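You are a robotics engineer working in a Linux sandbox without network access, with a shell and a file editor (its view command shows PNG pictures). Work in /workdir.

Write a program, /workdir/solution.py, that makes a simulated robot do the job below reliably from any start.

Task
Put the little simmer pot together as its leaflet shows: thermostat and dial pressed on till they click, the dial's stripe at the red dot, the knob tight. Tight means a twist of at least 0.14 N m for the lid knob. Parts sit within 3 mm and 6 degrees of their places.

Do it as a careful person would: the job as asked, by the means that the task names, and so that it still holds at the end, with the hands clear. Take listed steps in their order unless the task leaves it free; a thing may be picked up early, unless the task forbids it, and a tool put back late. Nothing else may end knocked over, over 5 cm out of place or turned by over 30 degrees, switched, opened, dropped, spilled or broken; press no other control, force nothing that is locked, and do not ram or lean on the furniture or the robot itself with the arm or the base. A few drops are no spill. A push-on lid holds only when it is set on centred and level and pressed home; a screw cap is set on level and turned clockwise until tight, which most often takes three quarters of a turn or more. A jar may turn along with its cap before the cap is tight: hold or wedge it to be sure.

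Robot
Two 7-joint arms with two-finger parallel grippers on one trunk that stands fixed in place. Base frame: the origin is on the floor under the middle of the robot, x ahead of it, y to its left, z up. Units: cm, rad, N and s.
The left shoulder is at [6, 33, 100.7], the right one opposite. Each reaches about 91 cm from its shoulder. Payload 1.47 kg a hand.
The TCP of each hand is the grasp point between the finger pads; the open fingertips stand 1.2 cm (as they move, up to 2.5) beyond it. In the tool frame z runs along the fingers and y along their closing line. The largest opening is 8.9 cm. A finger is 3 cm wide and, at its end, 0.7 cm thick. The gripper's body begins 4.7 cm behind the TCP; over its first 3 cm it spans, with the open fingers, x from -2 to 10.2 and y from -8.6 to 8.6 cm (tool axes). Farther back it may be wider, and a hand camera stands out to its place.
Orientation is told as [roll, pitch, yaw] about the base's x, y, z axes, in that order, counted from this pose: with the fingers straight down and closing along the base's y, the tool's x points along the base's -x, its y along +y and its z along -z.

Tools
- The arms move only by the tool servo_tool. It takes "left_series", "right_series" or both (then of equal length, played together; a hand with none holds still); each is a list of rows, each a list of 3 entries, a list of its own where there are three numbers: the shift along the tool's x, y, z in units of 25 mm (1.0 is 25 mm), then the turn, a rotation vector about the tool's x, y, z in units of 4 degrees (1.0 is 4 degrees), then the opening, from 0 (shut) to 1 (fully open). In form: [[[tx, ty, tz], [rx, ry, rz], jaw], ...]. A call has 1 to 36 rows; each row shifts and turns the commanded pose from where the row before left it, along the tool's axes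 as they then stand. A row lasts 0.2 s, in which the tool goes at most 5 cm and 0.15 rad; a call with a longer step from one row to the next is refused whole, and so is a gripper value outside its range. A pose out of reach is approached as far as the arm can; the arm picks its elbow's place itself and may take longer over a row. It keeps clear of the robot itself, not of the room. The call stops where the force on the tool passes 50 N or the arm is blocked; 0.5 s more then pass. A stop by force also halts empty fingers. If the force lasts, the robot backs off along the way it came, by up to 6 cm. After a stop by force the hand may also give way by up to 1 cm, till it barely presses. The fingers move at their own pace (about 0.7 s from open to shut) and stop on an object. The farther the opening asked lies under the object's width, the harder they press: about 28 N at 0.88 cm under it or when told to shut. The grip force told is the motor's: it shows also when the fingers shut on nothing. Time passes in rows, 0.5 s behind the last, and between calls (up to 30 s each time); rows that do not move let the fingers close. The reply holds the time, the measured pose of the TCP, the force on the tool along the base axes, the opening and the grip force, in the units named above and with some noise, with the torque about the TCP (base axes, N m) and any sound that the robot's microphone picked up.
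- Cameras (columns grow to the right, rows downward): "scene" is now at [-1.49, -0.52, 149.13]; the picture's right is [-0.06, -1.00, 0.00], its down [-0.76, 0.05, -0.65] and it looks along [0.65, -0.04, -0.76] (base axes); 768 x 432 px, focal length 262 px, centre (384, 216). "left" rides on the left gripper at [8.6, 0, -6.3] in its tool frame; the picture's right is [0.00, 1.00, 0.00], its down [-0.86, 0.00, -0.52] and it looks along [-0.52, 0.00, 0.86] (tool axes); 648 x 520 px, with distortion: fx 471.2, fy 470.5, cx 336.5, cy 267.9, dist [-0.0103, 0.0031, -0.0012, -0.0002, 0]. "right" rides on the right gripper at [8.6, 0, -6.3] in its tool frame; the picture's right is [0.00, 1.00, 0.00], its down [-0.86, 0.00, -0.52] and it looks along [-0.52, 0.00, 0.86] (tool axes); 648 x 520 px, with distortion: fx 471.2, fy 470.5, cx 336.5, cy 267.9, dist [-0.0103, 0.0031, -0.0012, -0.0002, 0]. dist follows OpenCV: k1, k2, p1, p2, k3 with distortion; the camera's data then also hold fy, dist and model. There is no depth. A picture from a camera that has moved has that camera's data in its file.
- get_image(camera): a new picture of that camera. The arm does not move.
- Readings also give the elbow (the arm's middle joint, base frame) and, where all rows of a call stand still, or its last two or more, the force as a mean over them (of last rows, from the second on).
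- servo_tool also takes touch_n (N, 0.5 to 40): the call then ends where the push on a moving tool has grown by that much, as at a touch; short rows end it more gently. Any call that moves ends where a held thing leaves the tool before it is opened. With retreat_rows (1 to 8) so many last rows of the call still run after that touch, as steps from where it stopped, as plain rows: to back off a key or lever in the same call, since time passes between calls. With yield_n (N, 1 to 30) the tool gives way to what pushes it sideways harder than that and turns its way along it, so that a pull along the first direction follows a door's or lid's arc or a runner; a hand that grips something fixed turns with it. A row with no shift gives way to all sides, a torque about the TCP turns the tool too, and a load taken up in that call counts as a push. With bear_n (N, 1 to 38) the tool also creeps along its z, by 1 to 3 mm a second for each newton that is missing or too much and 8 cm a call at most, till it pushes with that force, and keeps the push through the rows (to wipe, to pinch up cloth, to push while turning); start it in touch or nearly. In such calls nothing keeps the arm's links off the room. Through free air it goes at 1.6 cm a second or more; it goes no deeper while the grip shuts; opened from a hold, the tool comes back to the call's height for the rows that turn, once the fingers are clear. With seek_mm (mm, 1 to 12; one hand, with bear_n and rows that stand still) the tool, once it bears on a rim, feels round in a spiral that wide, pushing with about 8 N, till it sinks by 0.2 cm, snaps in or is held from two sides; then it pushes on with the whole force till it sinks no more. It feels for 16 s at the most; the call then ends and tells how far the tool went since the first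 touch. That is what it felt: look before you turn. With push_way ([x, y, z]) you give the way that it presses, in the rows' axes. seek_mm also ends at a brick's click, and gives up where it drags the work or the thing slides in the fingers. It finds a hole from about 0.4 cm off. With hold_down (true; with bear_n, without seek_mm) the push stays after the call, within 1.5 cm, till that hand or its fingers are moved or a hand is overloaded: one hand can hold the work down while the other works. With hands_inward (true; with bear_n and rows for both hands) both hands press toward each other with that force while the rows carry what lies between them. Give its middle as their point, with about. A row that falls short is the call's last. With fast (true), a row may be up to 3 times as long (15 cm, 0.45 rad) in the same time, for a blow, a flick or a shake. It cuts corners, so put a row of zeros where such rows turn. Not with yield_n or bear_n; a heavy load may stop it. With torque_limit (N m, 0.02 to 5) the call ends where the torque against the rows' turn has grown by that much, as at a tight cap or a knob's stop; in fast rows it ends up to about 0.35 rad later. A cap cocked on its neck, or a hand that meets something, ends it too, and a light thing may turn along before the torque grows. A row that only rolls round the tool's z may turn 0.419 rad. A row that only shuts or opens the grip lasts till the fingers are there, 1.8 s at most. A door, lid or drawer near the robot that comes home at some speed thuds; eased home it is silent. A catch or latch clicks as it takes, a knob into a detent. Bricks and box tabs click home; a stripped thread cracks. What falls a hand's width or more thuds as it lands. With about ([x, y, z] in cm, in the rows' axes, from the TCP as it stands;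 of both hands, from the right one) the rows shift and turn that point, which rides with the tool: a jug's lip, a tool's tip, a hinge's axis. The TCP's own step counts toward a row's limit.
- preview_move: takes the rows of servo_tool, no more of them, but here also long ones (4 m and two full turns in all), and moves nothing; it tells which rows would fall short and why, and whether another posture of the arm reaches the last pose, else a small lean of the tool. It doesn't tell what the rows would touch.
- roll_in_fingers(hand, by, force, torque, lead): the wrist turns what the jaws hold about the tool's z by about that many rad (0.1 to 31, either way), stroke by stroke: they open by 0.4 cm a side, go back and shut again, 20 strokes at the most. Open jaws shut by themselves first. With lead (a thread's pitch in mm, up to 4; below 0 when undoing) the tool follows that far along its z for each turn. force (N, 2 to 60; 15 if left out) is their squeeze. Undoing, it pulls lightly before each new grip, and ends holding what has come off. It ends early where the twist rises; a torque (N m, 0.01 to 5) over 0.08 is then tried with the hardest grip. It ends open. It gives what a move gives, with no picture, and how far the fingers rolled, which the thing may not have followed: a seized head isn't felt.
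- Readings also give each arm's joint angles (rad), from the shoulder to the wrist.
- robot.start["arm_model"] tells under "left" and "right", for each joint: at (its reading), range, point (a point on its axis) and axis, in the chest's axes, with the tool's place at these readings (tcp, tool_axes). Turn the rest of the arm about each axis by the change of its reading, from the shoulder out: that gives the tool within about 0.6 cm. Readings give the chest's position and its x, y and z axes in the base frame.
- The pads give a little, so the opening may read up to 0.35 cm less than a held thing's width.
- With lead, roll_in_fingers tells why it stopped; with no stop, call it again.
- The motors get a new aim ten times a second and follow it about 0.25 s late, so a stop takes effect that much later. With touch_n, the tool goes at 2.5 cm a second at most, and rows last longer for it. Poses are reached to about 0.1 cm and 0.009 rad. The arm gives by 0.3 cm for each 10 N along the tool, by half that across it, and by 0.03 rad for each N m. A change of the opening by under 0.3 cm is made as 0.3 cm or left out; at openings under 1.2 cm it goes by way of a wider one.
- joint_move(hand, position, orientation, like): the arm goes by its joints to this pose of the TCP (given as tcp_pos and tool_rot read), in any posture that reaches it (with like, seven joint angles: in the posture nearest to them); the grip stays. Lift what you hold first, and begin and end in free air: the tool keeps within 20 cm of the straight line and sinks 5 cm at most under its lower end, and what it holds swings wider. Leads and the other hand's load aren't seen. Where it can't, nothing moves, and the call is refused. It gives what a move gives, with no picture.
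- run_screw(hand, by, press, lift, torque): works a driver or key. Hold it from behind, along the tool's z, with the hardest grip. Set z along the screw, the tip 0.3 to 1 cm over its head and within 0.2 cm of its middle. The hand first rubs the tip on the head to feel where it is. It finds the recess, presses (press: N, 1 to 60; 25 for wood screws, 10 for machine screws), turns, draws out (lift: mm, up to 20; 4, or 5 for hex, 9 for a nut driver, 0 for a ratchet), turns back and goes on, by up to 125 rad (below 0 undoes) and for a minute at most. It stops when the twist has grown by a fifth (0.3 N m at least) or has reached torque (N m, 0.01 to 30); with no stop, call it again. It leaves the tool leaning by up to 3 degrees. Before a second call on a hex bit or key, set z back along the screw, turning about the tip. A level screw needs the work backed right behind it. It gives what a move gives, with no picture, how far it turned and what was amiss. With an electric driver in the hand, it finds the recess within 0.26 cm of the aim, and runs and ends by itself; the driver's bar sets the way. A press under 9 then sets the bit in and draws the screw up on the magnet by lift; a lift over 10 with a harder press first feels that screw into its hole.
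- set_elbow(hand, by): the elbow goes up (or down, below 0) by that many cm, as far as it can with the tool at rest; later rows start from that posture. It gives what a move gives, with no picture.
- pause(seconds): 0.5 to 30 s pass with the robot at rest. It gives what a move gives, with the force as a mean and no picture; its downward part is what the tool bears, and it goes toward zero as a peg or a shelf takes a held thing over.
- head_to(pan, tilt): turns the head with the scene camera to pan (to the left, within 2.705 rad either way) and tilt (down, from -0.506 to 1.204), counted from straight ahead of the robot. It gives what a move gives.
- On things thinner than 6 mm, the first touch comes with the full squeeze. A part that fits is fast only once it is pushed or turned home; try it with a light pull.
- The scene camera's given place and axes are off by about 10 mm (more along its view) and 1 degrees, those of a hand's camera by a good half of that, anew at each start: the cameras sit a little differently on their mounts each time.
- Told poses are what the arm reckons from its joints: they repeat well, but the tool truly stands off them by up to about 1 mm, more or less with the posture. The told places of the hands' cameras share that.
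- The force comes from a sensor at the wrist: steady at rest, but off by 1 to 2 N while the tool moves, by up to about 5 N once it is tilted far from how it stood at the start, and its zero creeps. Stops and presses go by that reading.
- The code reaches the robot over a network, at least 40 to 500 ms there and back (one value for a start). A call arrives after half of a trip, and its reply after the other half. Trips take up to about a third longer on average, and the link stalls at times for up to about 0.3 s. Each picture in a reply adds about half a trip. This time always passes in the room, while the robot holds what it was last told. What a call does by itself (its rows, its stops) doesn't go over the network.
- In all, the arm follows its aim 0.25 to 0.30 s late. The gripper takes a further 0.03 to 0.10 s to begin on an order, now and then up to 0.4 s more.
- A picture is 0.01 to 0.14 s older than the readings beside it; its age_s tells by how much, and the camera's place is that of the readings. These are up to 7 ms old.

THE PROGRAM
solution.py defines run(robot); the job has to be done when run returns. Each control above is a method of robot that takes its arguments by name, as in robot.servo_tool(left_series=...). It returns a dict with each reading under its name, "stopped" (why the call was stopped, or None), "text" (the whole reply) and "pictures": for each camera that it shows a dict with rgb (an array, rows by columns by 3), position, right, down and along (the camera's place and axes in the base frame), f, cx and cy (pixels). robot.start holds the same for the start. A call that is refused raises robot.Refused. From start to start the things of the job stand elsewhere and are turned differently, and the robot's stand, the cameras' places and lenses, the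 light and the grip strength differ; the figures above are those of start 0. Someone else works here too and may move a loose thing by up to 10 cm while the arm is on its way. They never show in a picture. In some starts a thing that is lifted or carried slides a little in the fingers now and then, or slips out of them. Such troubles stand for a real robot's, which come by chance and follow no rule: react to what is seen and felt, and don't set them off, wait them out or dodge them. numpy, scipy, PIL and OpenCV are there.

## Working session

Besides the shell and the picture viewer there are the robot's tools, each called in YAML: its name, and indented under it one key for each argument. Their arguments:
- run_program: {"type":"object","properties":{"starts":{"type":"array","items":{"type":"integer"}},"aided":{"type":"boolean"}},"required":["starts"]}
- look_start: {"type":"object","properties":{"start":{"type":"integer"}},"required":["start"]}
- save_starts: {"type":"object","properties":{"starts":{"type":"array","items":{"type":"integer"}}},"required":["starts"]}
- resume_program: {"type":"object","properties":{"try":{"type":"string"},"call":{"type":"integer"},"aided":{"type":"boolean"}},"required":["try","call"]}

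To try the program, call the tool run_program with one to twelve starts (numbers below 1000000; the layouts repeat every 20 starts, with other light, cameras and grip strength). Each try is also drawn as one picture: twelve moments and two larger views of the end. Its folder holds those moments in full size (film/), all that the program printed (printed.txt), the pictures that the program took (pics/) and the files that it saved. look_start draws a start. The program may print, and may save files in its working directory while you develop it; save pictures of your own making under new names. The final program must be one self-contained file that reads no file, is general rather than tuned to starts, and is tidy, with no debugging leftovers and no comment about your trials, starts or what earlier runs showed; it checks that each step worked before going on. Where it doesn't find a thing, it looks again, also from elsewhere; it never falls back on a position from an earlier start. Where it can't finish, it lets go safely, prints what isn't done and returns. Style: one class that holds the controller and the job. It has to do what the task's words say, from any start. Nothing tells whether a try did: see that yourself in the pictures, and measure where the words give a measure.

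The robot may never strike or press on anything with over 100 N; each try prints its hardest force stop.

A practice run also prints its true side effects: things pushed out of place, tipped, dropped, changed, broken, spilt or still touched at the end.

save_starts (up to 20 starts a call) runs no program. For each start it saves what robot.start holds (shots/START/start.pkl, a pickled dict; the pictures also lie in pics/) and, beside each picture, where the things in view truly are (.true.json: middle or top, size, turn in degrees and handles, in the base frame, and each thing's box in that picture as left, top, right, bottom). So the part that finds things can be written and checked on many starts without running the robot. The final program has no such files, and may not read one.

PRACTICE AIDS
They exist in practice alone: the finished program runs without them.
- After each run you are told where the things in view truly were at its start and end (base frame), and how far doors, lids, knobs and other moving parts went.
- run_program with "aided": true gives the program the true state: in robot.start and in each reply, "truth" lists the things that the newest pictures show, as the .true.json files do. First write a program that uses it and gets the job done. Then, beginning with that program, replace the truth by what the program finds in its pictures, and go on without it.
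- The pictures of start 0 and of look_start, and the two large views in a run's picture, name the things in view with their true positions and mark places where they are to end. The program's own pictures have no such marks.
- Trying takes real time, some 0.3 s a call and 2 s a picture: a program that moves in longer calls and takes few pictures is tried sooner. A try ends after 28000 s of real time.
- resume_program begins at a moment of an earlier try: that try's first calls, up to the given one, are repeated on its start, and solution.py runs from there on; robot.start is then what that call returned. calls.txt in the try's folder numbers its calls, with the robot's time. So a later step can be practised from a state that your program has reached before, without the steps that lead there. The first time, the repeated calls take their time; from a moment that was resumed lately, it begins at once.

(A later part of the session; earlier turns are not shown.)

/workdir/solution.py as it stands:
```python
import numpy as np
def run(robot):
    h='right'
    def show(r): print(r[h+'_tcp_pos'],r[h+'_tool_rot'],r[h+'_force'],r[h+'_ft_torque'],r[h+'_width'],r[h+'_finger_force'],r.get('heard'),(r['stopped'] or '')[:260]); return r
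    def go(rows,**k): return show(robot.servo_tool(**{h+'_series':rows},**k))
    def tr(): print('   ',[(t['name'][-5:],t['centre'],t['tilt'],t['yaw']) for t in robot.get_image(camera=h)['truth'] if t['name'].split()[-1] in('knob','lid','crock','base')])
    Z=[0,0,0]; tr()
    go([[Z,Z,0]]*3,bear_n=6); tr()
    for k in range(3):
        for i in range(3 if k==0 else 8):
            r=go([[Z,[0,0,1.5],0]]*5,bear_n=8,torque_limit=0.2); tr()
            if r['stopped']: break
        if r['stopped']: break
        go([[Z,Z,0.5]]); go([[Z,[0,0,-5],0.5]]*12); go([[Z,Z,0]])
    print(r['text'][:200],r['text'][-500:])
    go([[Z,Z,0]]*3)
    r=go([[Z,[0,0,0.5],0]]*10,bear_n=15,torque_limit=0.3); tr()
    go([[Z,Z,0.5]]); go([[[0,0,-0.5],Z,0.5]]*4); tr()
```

```bash
cd /workdir && ls && wc -l src/*.py && cat build.py hook.py fake.py show.sh
```

```text
ba.py
build.py
cal7.pkl
col.py
dev.py
edges.py
exp1.py
exp2.py
exp3.py
f1.txt
f2.txt
fa.py
fake.py
gather.py
geo.py
hook.py
ik.py
lib0.py
lib1.py
mont.py
mounts.pkl
pics
pk.py
rows.pkl
runs
shots
show.sh
solution.py
src
start0
t1.py
t2.py
t3.py
t4.py
t5.py
t6.py
t7.py
t8.py
t9.py
tune.py
v
x1.py
  164 src/a_geom.py
  175 src/b_parts.py
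  313 src/c_vision.py
   93 src/d_arm.py
  606 src/e_job.py
 1351 total
import sys,glob
s=''.join(open(f).read() for f in sorted(glob.glob('/workdir/src/*.py')))
for f in sys.argv[1:]: s+=open(f).read()
compile(s,'solution.py','exec'); open('/workdir/solution.py','w').write(s); print(len(s.splitlines()),'lines')


# ---- development hooks
import pickle, time
np.set_printoptions(precision=2, suppress=True, linewidth=220)
def tpose(t):
    n=t['name'].split()[-1]; c=t['centre']; a=np.radians(t['yaw']); z=t['foot_top_z'][0]
    if n=='base': return n,frame((c[0]-2.9*np.sin(a),c[1]+2.9*np.cos(a),z),a+pi/2)
    if t['tilt']>45: return n,frame((c[0],c[1],z),a)@frame((-1.3,0,1),pitch=pi/2)
    return n,frame((c[0],c[1],z),a+{'dial':-pi/2,'shield':pi/2,'plate':pi/2}.get(n,0))
def six(p): return np.r_[p[:3,3],np.degrees(turn_of(p))]
class Spy:
    def __init__(s,robot): s.r=robot; s.start=robot.start; s.Refused=robot.Refused; s.pic=None; s.n=0
    def __getattr__(s,k):
        f=getattr(s.r,k)
        def g(**a):
            s.n+=1; out=f(**a)
            if k=='get_image': s.pic=out
            return out
        return g
class Dev(PotBuilder):
    shots=0
    def log(s,*a): print('[%d t%.0f]'%(s.robot.n,s.now['t']),*a,flush=True)
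    def call(s,control,**a):
        try: r=super().call(control,**a)
        except Setback as e: s.log('REFUSED',e,a.get('position'),a.get('like')); raise
        extra={k:v for k,v in s.now.items() if k not in s.robot.start and k not in('pictures','truth') and v}
        if (r and 'as much as was asked' not in r) or s.now.get('heard') or VERBOSE: s.log(control,'STOP '+r[:110] if r else '',six(s.pose()),'F',s.reading('force'),'w',s.reading('width'),'HEARD',s.now.get('heard'))
        return r
    def look(s):
        v=super().look(); s.shots+=1; v.n=s.shots; v.truth=[(*tpose(t),t) for t in s.robot.pic.get('truth') or []]
        pickle.dump(dict(pictures=s.robot.pic['pictures'],truth=s.robot.pic.get('truth'),last={k:x for k,x in s.now.items() if k!='pictures'},camera=s.cameras[s.hand],
            things=[(t.kind,t.pose,t.score,t.fitted,t is s.held) for t in s.things],hold=getattr(s,'hold',None),area=s.area,leaflet=s.leaflet,table=s.table,cameras=s.cameras,call=s.robot.n),open('im%03d_%s.pkl'%(s.shots,s.hand),'wb'))
        s.view=v; return v
    def err(s,kind,pose):
        T=[p for k,p,t in s.view.truth if k==kind]
        if not T: return ''
        p=min(T,key=lambda p:apart(p,pose)); per=SHAPES[kind].period
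        return 'err %s %.1f'%(pose[:3,3]-p[:3,3],np.degrees(wrap(heading(pose)-heading(p),per)) if per else 0)
    def survey(s):
        super().survey(); s.log('area',s.area,'leaflet',six(s.leaflet),'missing',s.missing(),[(h,six(c.mount),c.offset) for h,c in s.cameras.items()])
        s.log(' '.join('%s(%.0f,%.0f)%s%.2f'%(t.kind,*t.pose[:2,3],'L' if tilt(t.pose)>1 else '',t.score) for t in s.things))
    def plan(s,things,*a,**k):
        t0=time.time(); p=super().plan(things,*a,**k)
        s.log('plan',things[0].kind,p and (p.hand,'cost %.1f'%p.cost,'at',p.thing.pose[:2,3],'s%.2f'%p.thing.score,'yaw %.2f>%.2f tilt %.2f>%.2f'%(heading(p.thing.pose@p.grip),heading(p.target@p.grip),tilt(p.thing.pose@p.grip),tilt(p.target@p.grip)),s.err(p.thing.kind,p.thing.pose)),'%.1fs'%(time.time()-t0)); return p
    def measure_hold(s,view,*a):
        h=s.hold; r=super().measure_hold(view,*a); s.log('im',view.n,'hold',s.held.kind,r,'w',s.reading('width'),six(frame((0,0,1.6))@s.hold@inv(h)@frame((0,0,-1.6))),s.err(s.held.kind,s.pose()@s.hold)); return r
    def measure_host(s,view,host,*a):
        h=host.pose; r=super().measure_host(view,host,*a); s.log('im',view.n,'host',host.kind,r,six(inv(h)@host.pose),s.err(host.kind,host.pose)); return r
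    def lower(s,goal,slow,touch):
        r=super().lower(goal,slow,touch)
        if s.held: s.log('lowered',s.held.kind,'touch' if r else 'free','rel base',six(inv(s.base.pose)@s.pose()@s.hold),'F',s.reading('force'),'w',s.reading('width'))
        return r
    def inspect(s,step,thing,host):
        seat,ok=super().inspect(step,thing,host); o=inv(seat)@thing.pose; s.log('im',s.view.n,'inspect',thing.kind,'OK' if ok else 'BAD',thing.score,middle_of(thing.part,o)-(0,0,thing.part.height/2),six(o)[3:],s.err(thing.kind,thing.pose)); return seat,ok
VERBOSE=False
def run(robot):
    Dev(Spy(robot)).build()
import sys,json,glob,pickle,time
exec(''.join(open(f).read() for f in sorted(glob.glob('/workdir/src/*.py')))+open('/workdir/hook.py').read())
class FakeRobot:
    class Refused(Exception): pass
    def __init__(s,start): s.start=start
class Fake(PotBuilder):
    def setup(s,i,jit=None):
        T={}
        for f in glob.glob(f'shots/{i}/pics/*.true.json'):
            for t in json.load(open(f))['things']: T[t['name'],tuple(t['centre'])]=t
        s.truth=[thing_at(*tpose(t),0.7) for t in T.values() if t['name'].split()[-1] in SHAPES]
        s.B=[t for t in s.truth if t.kind=='base'][0]; L=[t for t in T.values() if 'leaf' in t['name']]; x,y=s.B.pose[:2,3]
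        s.L=frame((L[0]['centre'][0]-9.3,L[0]['centre'][1],74),np.radians(L[0]['yaw']+90)) if L else frame((x+17,y,74))
        s.A=np.array((x-23,x+35,min(y-49.5,min(t.pose[1,3] for t in s.truth)-5.8),max(y+49.5,max(t.pose[1,3] for t in s.truth)+5.8))); s.notes=[]; s.now=dict(s.now); s.vias=0
    def put(s,pose,q=None):
        h=s.hand; q=posture(s.arms[h],pose) if q is None else q
        if q is None: s.notes.append('servo-out'); q=s.reading('joint angles')
        s.now.update({h+'_tcp_pos':pose[:3,3],h+'_tool_rot':Rotation.from_matrix(pose[:3,:3]).as_euler('xyz'),h+'_joint angles':q})
    def call(s,control,**a):
        if control=='joint_move': s.put(frame(a['position'],*a['orientation'][::-1]),np.array(a['like'])); s.vias+=1
        s.now[s.hand+'_width']=s.jaws[s.hand] or s.w
    def servo(s,legs,**o): s.put(legs[-1][0]); s.now[s.hand+'_width']=s.jaws[s.hand] or s.w
    def look(s): return None
    def observe(s,*a): pass
    def measure_hold(s,*a): return 1
    def inspect(s,step,thing,host): return None,True
    def click(s,t): pass
    def screw(s,*a): pass
    def measure_host(s,v,h): return 1
    def plan(s,*a,**k):
        p=super().plan(*a,**k)
        if p: s.w=p.width; s.last=p
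        return p
    def travel(s,g):
        n=s.vias; super().travel(g)
        if s.vias-n>1: s.notes.append('via')
    def lower(s,goal,slow,touch): s.put(goal); return False
    def release(s):
        p=s.last; s.notes.append('%s:%s%.2f%s c%.1f'%(s.held.kind[:5],s.hand[0],tilt(p.thing.pose@p.grip),'>%.2f'%tilt(p.target@p.grip) if tilt(p.thing.pose)>1 else '',p.cost)); super().release()
    def survey(s):
        s.use('right'); s.travel(frame((52,-2,112),-pi/2,0.45))
        s.base=s.B; s.B.fitted=True; s.things=[s.B]; x,y,_=s.B.pose[:3,3]
        s.area, s.leaflet = np.array((x - 25, x + 35, y - 47.5, y + 47.5)), frame((x + 10, y, s.table))
        for hand,side in SIDES.items():
            s.use(hand); point=apply(s.B.pose,(-1,0,3)); az=bearing(s.arms[hand],point)
            W=[(point,span,az+side*turn,pitch) for turn,pitch,span in [(0.6, 0, 27), (2.2, 0.1, 30), (3.6, 0.5, 24), (5.4, 0, 24)]]+[(np.array((x-3,y+side*aside,74)),47,side*pi/2,pitch) for aside,pitch in ((10,.4),(37,.2))]
            for k,w in enumerate(W):
                s.look_at(*w); d=inv(aimed_at(*w))@s.pose()
                if norm(d[:3,3])>5 or norm(turn_of(d))>0.35: s.notes.append('look%s%d(%.0f,%.1f)'%(hand[0],k,norm(d[:3,3]),norm(turn_of(d))))
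        s.things=s.truth; s.area=s.A; s.leaflet=s.L
for i in map(int,sys.argv[1:]):
    t0=time.time(); b=Fake(FakeRobot(pickle.load(open(f'shots/{i}/start.pkl','rb')))); b.setup(i)
    try: b.build()
    except Setback as e: print('SETBACK',e)
    print(i,'%.0fs'%(time.time()-t0),' | '.join(b.notes),flush=True)
sed -e "s/{\"\(left\|right\) joints allow.*//" -e 's/the force on the tool changed by as much as was asked; the commanded pose now lies on the row.s line, as far along as the tool got/touch/' -e "s/array(//g; s/[',()]//g" -e 's/\(0\.[0-9][0-9]\)[0-9]\{6,\}/\1/g' $1/printed.txt | grep -v "STOP stopped in row [0-9]* [a-z]* hand: touch" | cut -c1-${2:-230}
```

```bash
cd /workdir && cat src/a_geom.py src/b_parts.py
```

```text
"""Puts the little simmer pot together in the order of its leaflet.

Every part is known by its shape.  The shapes are fitted to the edges in the hand cameras' pictures to
find the parts on the table, in the fingers and on the pot, and they serve to keep the hands clear.
Lengths are in cm, angles in rad, poses are 4 x 4 matrices.  A hand's pose has its origin at the TCP, z
pointing back along the fingers, y along their closing line and x away from the camera.
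"""
import re
from contextlib import suppress
from functools import cache
from itertools import chain, product
from types import SimpleNamespace as Record

import cv2
import numpy as np
from numpy import pi
from numpy.linalg import inv, norm
from scipy.optimize import least_squares
from scipy.spatial.transform import Rotation

# ---------------------------------------------------------------------------------------------- poses


def wrap(angle, period=2 * pi):
    return (angle + period / 2) % period - period / 2


def frame(position=(0, 0, 0), yaw=0.0, pitch=0.0, roll=0.0):
    (cy, cp, cr), (sy, sp, sr) = np.cos([yaw, pitch, roll]), np.sin([yaw, pitch, roll])
    return np.array([[cy * cp, cy * sp * sr - sy * cr, cy * sp * cr + sy * sr, position[0]],
                     [sy * cp, sy * sp * sr + cy * cr, sy * sp * cr - cy * sr, position[1]],
                     [-sp, cp * sr, cp * cr, position[2]], [0, 0, 0, 1]])


def nudge(change):
    """The pose given by a shift and a rotation vector."""
    pose = frame(change[:3])
    pose[:3, :3] = cv2.Rodrigues(np.array(change[3:], float))[0]
    return pose


def shifted(pose, x=0.0, y=0.0, z=0.0):
    return frame((x, y, z)) @ pose


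def turn_of(pose):
    return Rotation.from_matrix(pose[:3, :3]).as_rotvec()


def between(a, b, share):
    """The pose that lies a share of the way from a to b."""
    step = inv(a) @ b
    return a @ nudge(share * np.r_[step[:3, 3], turn_of(step)])


def heading(pose):
    return np.arctan2(-pose[0, 1], pose[1, 1])


def tilt(pose):
    return np.arccos(np.clip(pose[2, 2], -1, 1))


def apply(pose, points):
    return np.asarray(points, float) @ pose[:3, :3].T + pose[:3, 3]


def apart(a, b):
    """The level distance between two poses."""
    return norm(a[:2, 3] - b[:2, 3])


def polar(radius, angle):
    return radius * np.cos(angle), radius * np.sin(angle)


# --------------------------------------------------------------------------------------------- shapes
# A solid is a row: is it round, middle x, y, outer radius or half length, bore or half width, foot, top.
# An edge is a set of rows: point, tangent, outward direction of its rounding, radius of the rounding.


def tube(radius, foot, top, bore=0.0, at=(0, 0)):
    return [1, *at, radius, bore, foot, top]


def box(x0, x1, y0, y1, foot, top):
    return [0, (x0 + x1) / 2, (y0 + y1) / 2, abs(x1 - x0) / 2, abs(y1 - y0) / 2, foot, top]


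def ring(radius, z, rounding=0.0, up=1, at=(0, 0)):
    angles = np.linspace(0, 2 * pi, int(np.clip(radius * 42, 12, 96)), endpoint=False)
    out = np.c_[np.cos(angles), np.sin(angles), up + 0 * angles]
    points = out * (radius, radius, 0) + (*at, z) - out * rounding
    return np.c_[points, -out[:, 1], out[:, 0], 0 * angles, out, rounding + 0 * angles]


def line(a, b, rounding=0.0, out=(0, 0, 0)):
    """A straight edge; with a rounding but no outward direction, the two flanks of a rod."""
    a, b, out = np.array([a, b, out], float)
    count = int(np.clip(norm(b - a) / 0.17, 3, 20))
    points = a + np.outer((np.arange(count) + 0.5) / count, b - a) - out * rounding
    return np.c_[points, np.tile([*(b - a) / norm(b - a), *out, rounding], (count, 1))]


def flanks(radius, foot, top, at=(0, 0)):
    return line((*at, foot), (*at, top), radius)


def box_edges(x0, x1, y0, y1, foot, top, rounding=0.0):
    ends = np.sort([[x0, x1], [y0, y1], [foot, top]])
    edges = []
    for axis, i, j in product(range(3), (-1, 1), (-1, 1)):
        out, along = np.roll([0, i, j], axis), np.eye(3)[axis]
        middle = ends.mean(1) + out * (ends[:, 1] - ends[:, 0]) / 2
        half = along * (np.ptp(ends[axis]) / 2 - rounding)
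        edges.append(line(middle - half, middle + half, rounding, out))
    return np.vstack(edges)


def outline_at(x0, x1, y0, y1, z):
    corners = [(x0, y0, z), (x1, y0, z), (x1, y1, z), (x0, y1, z)]
    return np.vstack([line(corners[i - 1], corners[i]) for i in range(4)])


def distance(solids, points):
    """How far each point lies outside the nearest of the solids."""
    is_round, cx, cy, a, b, foot, top = solids.T[:, :, None]
    x, y, z = points[:, 0] - cx, points[:, 1] - cy, points[:, 2]
    radius = np.hypot(x, y)
    level = np.where(is_round, np.maximum(radius - a, np.where(b > 0, b - radius, -9)),
                     np.maximum(abs(x) - a, abs(y) - b))
    return np.maximum(level, np.maximum(foot - z, z - top)).min(0)


def bounds(solids):
    """One box round all the solids."""
    half = np.c_[solids[:, 3], np.where(solids[:, 0], solids[:, 3], solids[:, 4])]
    (x0, y0), (x1, y1) = (solids[:, 1:3] - half).min(0), (solids[:, 1:3] + half).max(0)
    return np.array([box(x0, x1, y0, y1, solids[:, 5].min(), solids[:, 6].max())])


def hidden(solids, points, eye, grow):
    """Which of the points the solids, grown a little, hide from the eye."""
    is_round, cx, cy, a, b, foot, top = solids.T[:, :, None]
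    x, y, z = points[:, 0] - cx, points[:, 1] - cy, points[:, 2]
    dx, dy, dz = (eye - points + 1e-7).T

    def slab(offset, rate, half):
        return -offset / rate - half / abs(rate), -offset / rate + half / abs(rate)

    def disc(radius):
        rate = dx * dx + dy * dy
        middle = -(x * dx + y * dy) / rate
        half = np.sqrt(np.maximum(middle ** 2 - (x * x + y * y - radius ** 2) / rate, 0))
        return middle - half, middle + half

    high, outer, inner = slab(z - (foot + top) / 2, dz, (top - foot) / 2 + grow), disc(a + grow), disc(b - grow)
    long, wide = slab(x, dx, a + grow), slab(y, dy, b + grow)
    enter = np.maximum(np.maximum(high[0], 0), np.where(is_round, outer[0], np.maximum(long[0], wide[0])))
    leave = np.minimum(np.minimum(high[1], 1), np.where(is_round, outer[1], np.minimum(long[1], wide[1])))
    in_bore = (is_round > 0) & (b > 0) & (enter >= inner[0]) & (leave <= inner[1])
    return ((enter < leave) & ~in_bore).any(0)


def shape(solids, rounds=(), marks=(), period=0.0, rims=(), rim_z=0.0, tint='grey', patch=(0, 0),
          play=(0.04, 0.03, 0.2, 0.005, 0.05, 0.02), **more):
    """A part: `rounds` are its edges that look alike at any turn, `marks` those that tell its turn, which
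    repeats after `period`; `rims` are the radii of its circles at `rim_z`; `tint` is the colour of its
    body, seen around the circle `patch` (radius, z); `least` is the share of its edges that has to be found."""
    solids = np.array(solids, float)
    rounds, marks = (np.vstack([np.zeros((0, 10)), *edges]) for edges in (rounds, marks))
    edges = np.vstack([rounds, marks])
    return Record(solids=solids, rounds=rounds, marks=marks, edges=edges, period=period, rims=rims, rim_z=rim_z,
                  tint=tint, patch=patch, play=play, height=solids[:, 6].max(), radius=norm(edges[:, :2], axis=1).max(), **more)


def all_round(width, z, aside=0.0):
    """The grasps of a round part: where the fingertips' middle goes, and how wide the part is there."""
    return [(frame(yaw=yaw) @ frame((0, y, z)), width) for yaw in TURNS for y in {-aside, aside}]


def middle_of(part, pose):
    return apply(pose, (0, 0, part.height / 2))


TURNS = np.arange(24) * pi / 12
POSTS = [polar(3.6, k * 2 * pi / 3) for k in range(3)]
DIAL_PIN = (-9.7, 0)
PINS = [(at, 3.0, 5.43) for at in POSTS] + [((0, 0), 3.0, 3.99), (DIAL_PIN, 2.1, 3.08)]
PANEL = box_edges(-13.37, -6, -3.96, 3.96, 0, 2.1, 0.47)
SHELL_FITTINGS = [(side * a, side * b, -half, half, foot, top) for side in (-1, 1) for a, b, half, foot, top in (
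    (6.8, 8.54, 1.58, 7.5, 7.68), (7.69, 7.99, 1.18, 7.68, 9.45), (6.9, 8.15, 0.44, 0, 1.1))]

RIM_PLAY = (0.04, 0.04, 0.2, 0.02, 0.04, 0.015)

SHAPES = {
    'base': shape(
        [tube(7.7, 0, 2.0), tube(6.63, 0, 2.73), tube(6.44, 0, 2.98), box(-13.37, -6, -3.96, 3.96, 0, 2.1)]
        + [tube(0.29, foot, top, at=at) for at, foot, top in PINS]
        + [box(i * 0.5, i * 1.25, j * 7.2, j * 8.35, 0, 3.4) for i in (-1, 1) for j in (-1, 1)],
        rounds=[ring(7.7, 2.0), ring(6.63, 2.73), ring(6.44, 2.98)],
        marks=[PANEL[PANEL[:, 8] >= 0], ring(0.25, 2.16, at=(-11.65, 0))]
        + [edge for at, foot, top in PINS for edge in (flanks(0.29, foot + 0.3, top, at), ring(0.29, top, at=at))],
        period=2 * pi, rims=(7.7,), rim_z=2.0, patch=(5, 3), least=0.45),
    'dial': shape(
        [tube(1.4, 0, 1.53), tube(1.27, 0, 1.8)],
        rounds=[ring(1.4, 1.53), ring(1.27, 1.8), ring(1.4, 0), flanks(1.4, 0.1, 1.53)],
        marks=[outline_at(0.1, 1.46, -0.19, 0.19, 1.81)]
        + [line((1.46, y, 0.4), (1.46, y, 1.7)) for y in (-0.19, 0.19)],
        period=2 * pi, rims=(1.36,), rim_z=1.6, tint='orange', patch=(1.2, 0.9), least=0.35,
        grasps=all_round(2.8, 0.45)),
    'shield': shape(
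        [tube(6.11, 0, 1.42, 5.8), tube(6.11, 0, 0.13, 1.1)],
        rounds=[ring(6.11, 1.42), ring(5.8, 1.42), ring(6.11, 0), ring(5.8, 0.13), ring(1.1, 0.13)],
        marks=[ring(0.38, 0.13, at=at) for at in POSTS],
        period=2 * pi / 3, rims=(6.11, 5.8), rim_z=1.42, tint='gold', patch=(2.4, 0.2), least=0.38,
        grasps=all_round(0.4, 0.42, 5.95), play=RIM_PLAY),
    'thermostat': shape(
        [tube(0.99, 0, 2.2), tube(0.89, 0, 2.59)],
        rounds=[ring(0.99, 0), ring(0.99, 2.2), ring(0.89, 2.59), flanks(0.99, 0, 2.2)],
        rims=(0.95,), rim_z=2.5, tint='blue', patch=(0.8, 0.3), least=0.5, grasps=all_round(2.0, 0.9)),
    'spacer': shape(
        [tube(0.8, 0, 1.8, 0.36)],
        rounds=[ring(0.8, 1.8), ring(0.36, 1.8), ring(0.8, 0), flanks(0.8, 0, 1.8)],
        rims=(0.8, 0.36), rim_z=1.8, patch=(0.58, 1.8), least=0.5, grasps=all_round(1.6, 0.5)),
    'plate': shape(
        [tube(5.6, 0, 2.1, 5.3), tube(5.6, 0, 0.69, 1.13)],
        rounds=[ring(5.6, 2.1), ring(5.3, 2.1), ring(5.6, 0), ring(5.3, 0.69), ring(1.13, 0.69)],
        marks=[ring(0.375, 0.69, at=at) for at in POSTS],
        period=2 * pi / 3, rims=(5.6, 5.3), rim_z=2.1, patch=(2.4, 0.7), least=0.38,
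        grasps=all_round(0.4, 0.98, 5.45), play=RIM_PLAY),
    'shell': shape(
        [tube(7.0, 0.2, 10.28, 6.68)] + [box(*size) for size in SHELL_FITTINGS],
        rounds=[ring(7.0, 10.28), ring(6.68, 10.28), ring(7.0, 0.2), ring(6.68, 0.2), flanks(7.0, 0.2, 10.28)],
        marks=[box_edges(*size) for size in SHELL_FITTINGS],
        period=pi, rims=(7.0, 6.68), rim_z=10.28, patch=(6.84, 10.28), least=0.33,
        grasps=all_round(0.4, 8.0, 6.84), play=RIM_PLAY),
    'handle': shape(
        [box(-1.83, -0.45, -1.67, 1.67, 0, 1.98), box(-0.52, 1.78, -2.07, 2.07, 0, 2.0)],
        marks=[box_edges(-1.83, -0.57, -1.67, 1.67, 0, 1.98), box_edges(-0.52, 1.78, -2.07, 2.07, 0, 2.0, 0.52),
               outline_at(-1.42, -0.98, -1.24, 1.24, 1.98)],
        period=2 * pi, rim_z=1.2, patch=(1.2, 1.5), least=0.55,
        grasps=[(frame((0.63, 0, 0.5), yaw), 4.1) for yaw in (0, pi)]
        + [(frame((0, 0, 0.5), yaw), 3.6) for yaw in (-pi / 2, pi / 2)]),
    'crock': shape(
        [tube(7.39, 7.3, 7.76, 5.8), tube(6.1, 4, 7.76, 5.5), tube(5.0, 0, 4)],
        rounds=[ring(7.39, 7.76), ring(5.63, 7.98), ring(5.89, 8.16)],
        rims=(7.39, 5.63), rim_z=7.85, tint='dark', patch=(5.0, 7.9), least=0.38,
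        grasps=all_round(2.0, 6.5, 6.43), play=(0.04, 0.05, 0.2, 0.08, 0.04, 0.02)),
    'lid': shape(
        [tube(6.42, 0.6, 0.75, 5.2), tube(1.1, 2.4, 3.66), tube(0.3, 3.6, 4.8)],
        rounds=[ring(6.42, 0.93), ring(5.2, 0.76), ring(1.1, 3.66)],
        rims=(6.42, 5.2), rim_z=0.85, patch=(5.8, 0.85), least=0.48, grasps=all_round(2.2, 2.55)),
    'knob': shape(
        [tube(1.6, 1.49, 2.47), tube(1.4, 1.49, 2.7), tube(1.05, 0, 1.49)],
        rounds=[ring(1.6, 2.47), ring(1.4, 2.7), ring(1.6, 1.49), ring(1.05, 0), flanks(1.6, 1.49, 2.47),
                flanks(1.05, 0, 1.49)],
        rims=(1.6,), rim_z=2.2, patch=(1.0, 2.6), least=0.5, grasps=all_round(3.2, 1.1)),
}
LEAFLET_WIDTH = 42.0
LEAFLET = np.array([box(z / 2 - 1.2, 19, -23.5, 23.5, 0, z + 2) for z in range(0, 25, 2)])


def step(kind, host, seat, depth, finish=None):
    """A step of the leaflet: a part goes to a seat on its host, the last `depth` cm straight down."""
    return Record(kind=kind, host=host, seat=seat, depth=depth, finish=finish)


STEPS = [step('dial', 'base', frame((*DIAL_PIN, 2.3), pi), 1.0, 'click'),
         step('shield', 'base', frame((0, 0, 3.0)), 2.7),
         step('thermostat', 'base', frame((0, 0, 3.1)), 1.2, 'click'),
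         *[step('spacer', 'base', frame((*at, 3.17)), 2.5) for at in POSTS],
         step('plate', 'base', frame((0, 0, 4.97)), 0.8),
         step('shell', 'base', frame((0, 0, 2.17), pi / 2), 5.0),
         *[step('handle', 'shell', frame(yaw=yaw) @ frame((9.02, 0, 7.7)), 2.7) for yaw in (0, pi)],
         step('crock', 'shell', frame((0, 0, 3.5)), 7.2),
         step('lid', 'crock', frame((0, 0, 7.45)), 1.0),
         step('knob', 'lid', frame((0, 0, 4.2)), 0.8, 'screw')]
COUNTS = {kind: sum(each.kind == kind for each in STEPS) for kind in SHAPES}
PADS = (0, 0, -1.6)
SPARE_OPENING = 1.3


def fingertip(width):
    """How far the fingertips stand beyond the TCP at an opening."""
    return np.sqrt(5.5 ** 2 - (width / 2 - 0.9035) ** 2) - 3.004


def hand_solids(width):
    """Finger plates, their backs and links, then body, the box on its back and camera."""
    tip, half = fingertip(width), width / 2
    fingers = [box(-x, x, side * half, side * (half + thick), foot, top) for side in (-1, 1)
               for x, thick, foot, top in ((1.5, 0.7, -tip, 4 - tip), (0.8, 1.3, 0.75 - tip, 3), (1, 2.8, 2.4, 4),
                                           (1, 4.3, 3.7, 7))]
    return np.array(fingers + [box(-3, 3, -4.7, 4.7, 4.6, 14), box(3, 5.3, -2, 2, 7.5, 12),
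                               box(-10.2, -6.5, -1.8, 1.8, 4.7, 9)])


@cache
def hand_points(width):
    """Points all over a hand, closer together on its fingers."""
    points = []
    for _, x, y, a, b, foot, top in hand_solids(width):
        ends = ((x - a, x + a), (y - b, y + b), (foot, top))
        spacing = 0.55 if foot < 2 else 1.6
        points += product(*(np.linspace(low, high, int((high - low) / spacing) + 2) for low, high in ends))
    return np.array(points)


def overlap(a, b):
    """Whether two things claim the same place on the table."""
    span = norm(middle_of(a.part, a.pose)[:2] - middle_of(b.part, b.pose)[:2])
    return span < 0.85 * sum(max(thing.part.rims, default=1.7) for thing in (a, b))


def rests_of(kind):
    """The ways in which a part may lie on the table."""
    part = SHAPES[kind]
    rests = [np.eye(4)]
    if kind in ('thermostat', 'spacer'):
        rests.append(frame((-part.height / 2, 0, part.radius), pitch=pi / 2))
    return rests


@cache
def grips_of(kind, lying):
    """The poses, in a part's own frame, in which a hand can take it, each with the part's width there."""
    part, pitches = SHAPES[kind], (0, 0.15, 0.3, 0.45, 0.6, 0.75, -0.15, -0.3)
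    grasps, rest = part.grasps, rests_of(kind)[lying]
    if lying:
        grasps = [(frame((x, 0, 0.35), yaw), 2 * part.radius) for x in (0.3, 0.7) for yaw in (0, pi)]
        pitches = (-0.6, -0.45, -0.3, -0.15, 0, 0.2, 0.7, 0.85, 1)
    grips = []
    for (place, width), pitch in product(grasps, pitches):
        rise = fingertip(width) * np.cos(pitch) + 1.5 * abs(np.sin(pitch))
        grip = inv(rest) @ place @ frame((1.4 * np.sin(pitch), 0, rise), pitch=pitch)
        if distance(part.solids, apply(grip, hand_points(round(width + SPARE_OPENING, 1)))).min() > 0.15:
            grips.append((grip, width))
    return grips
```

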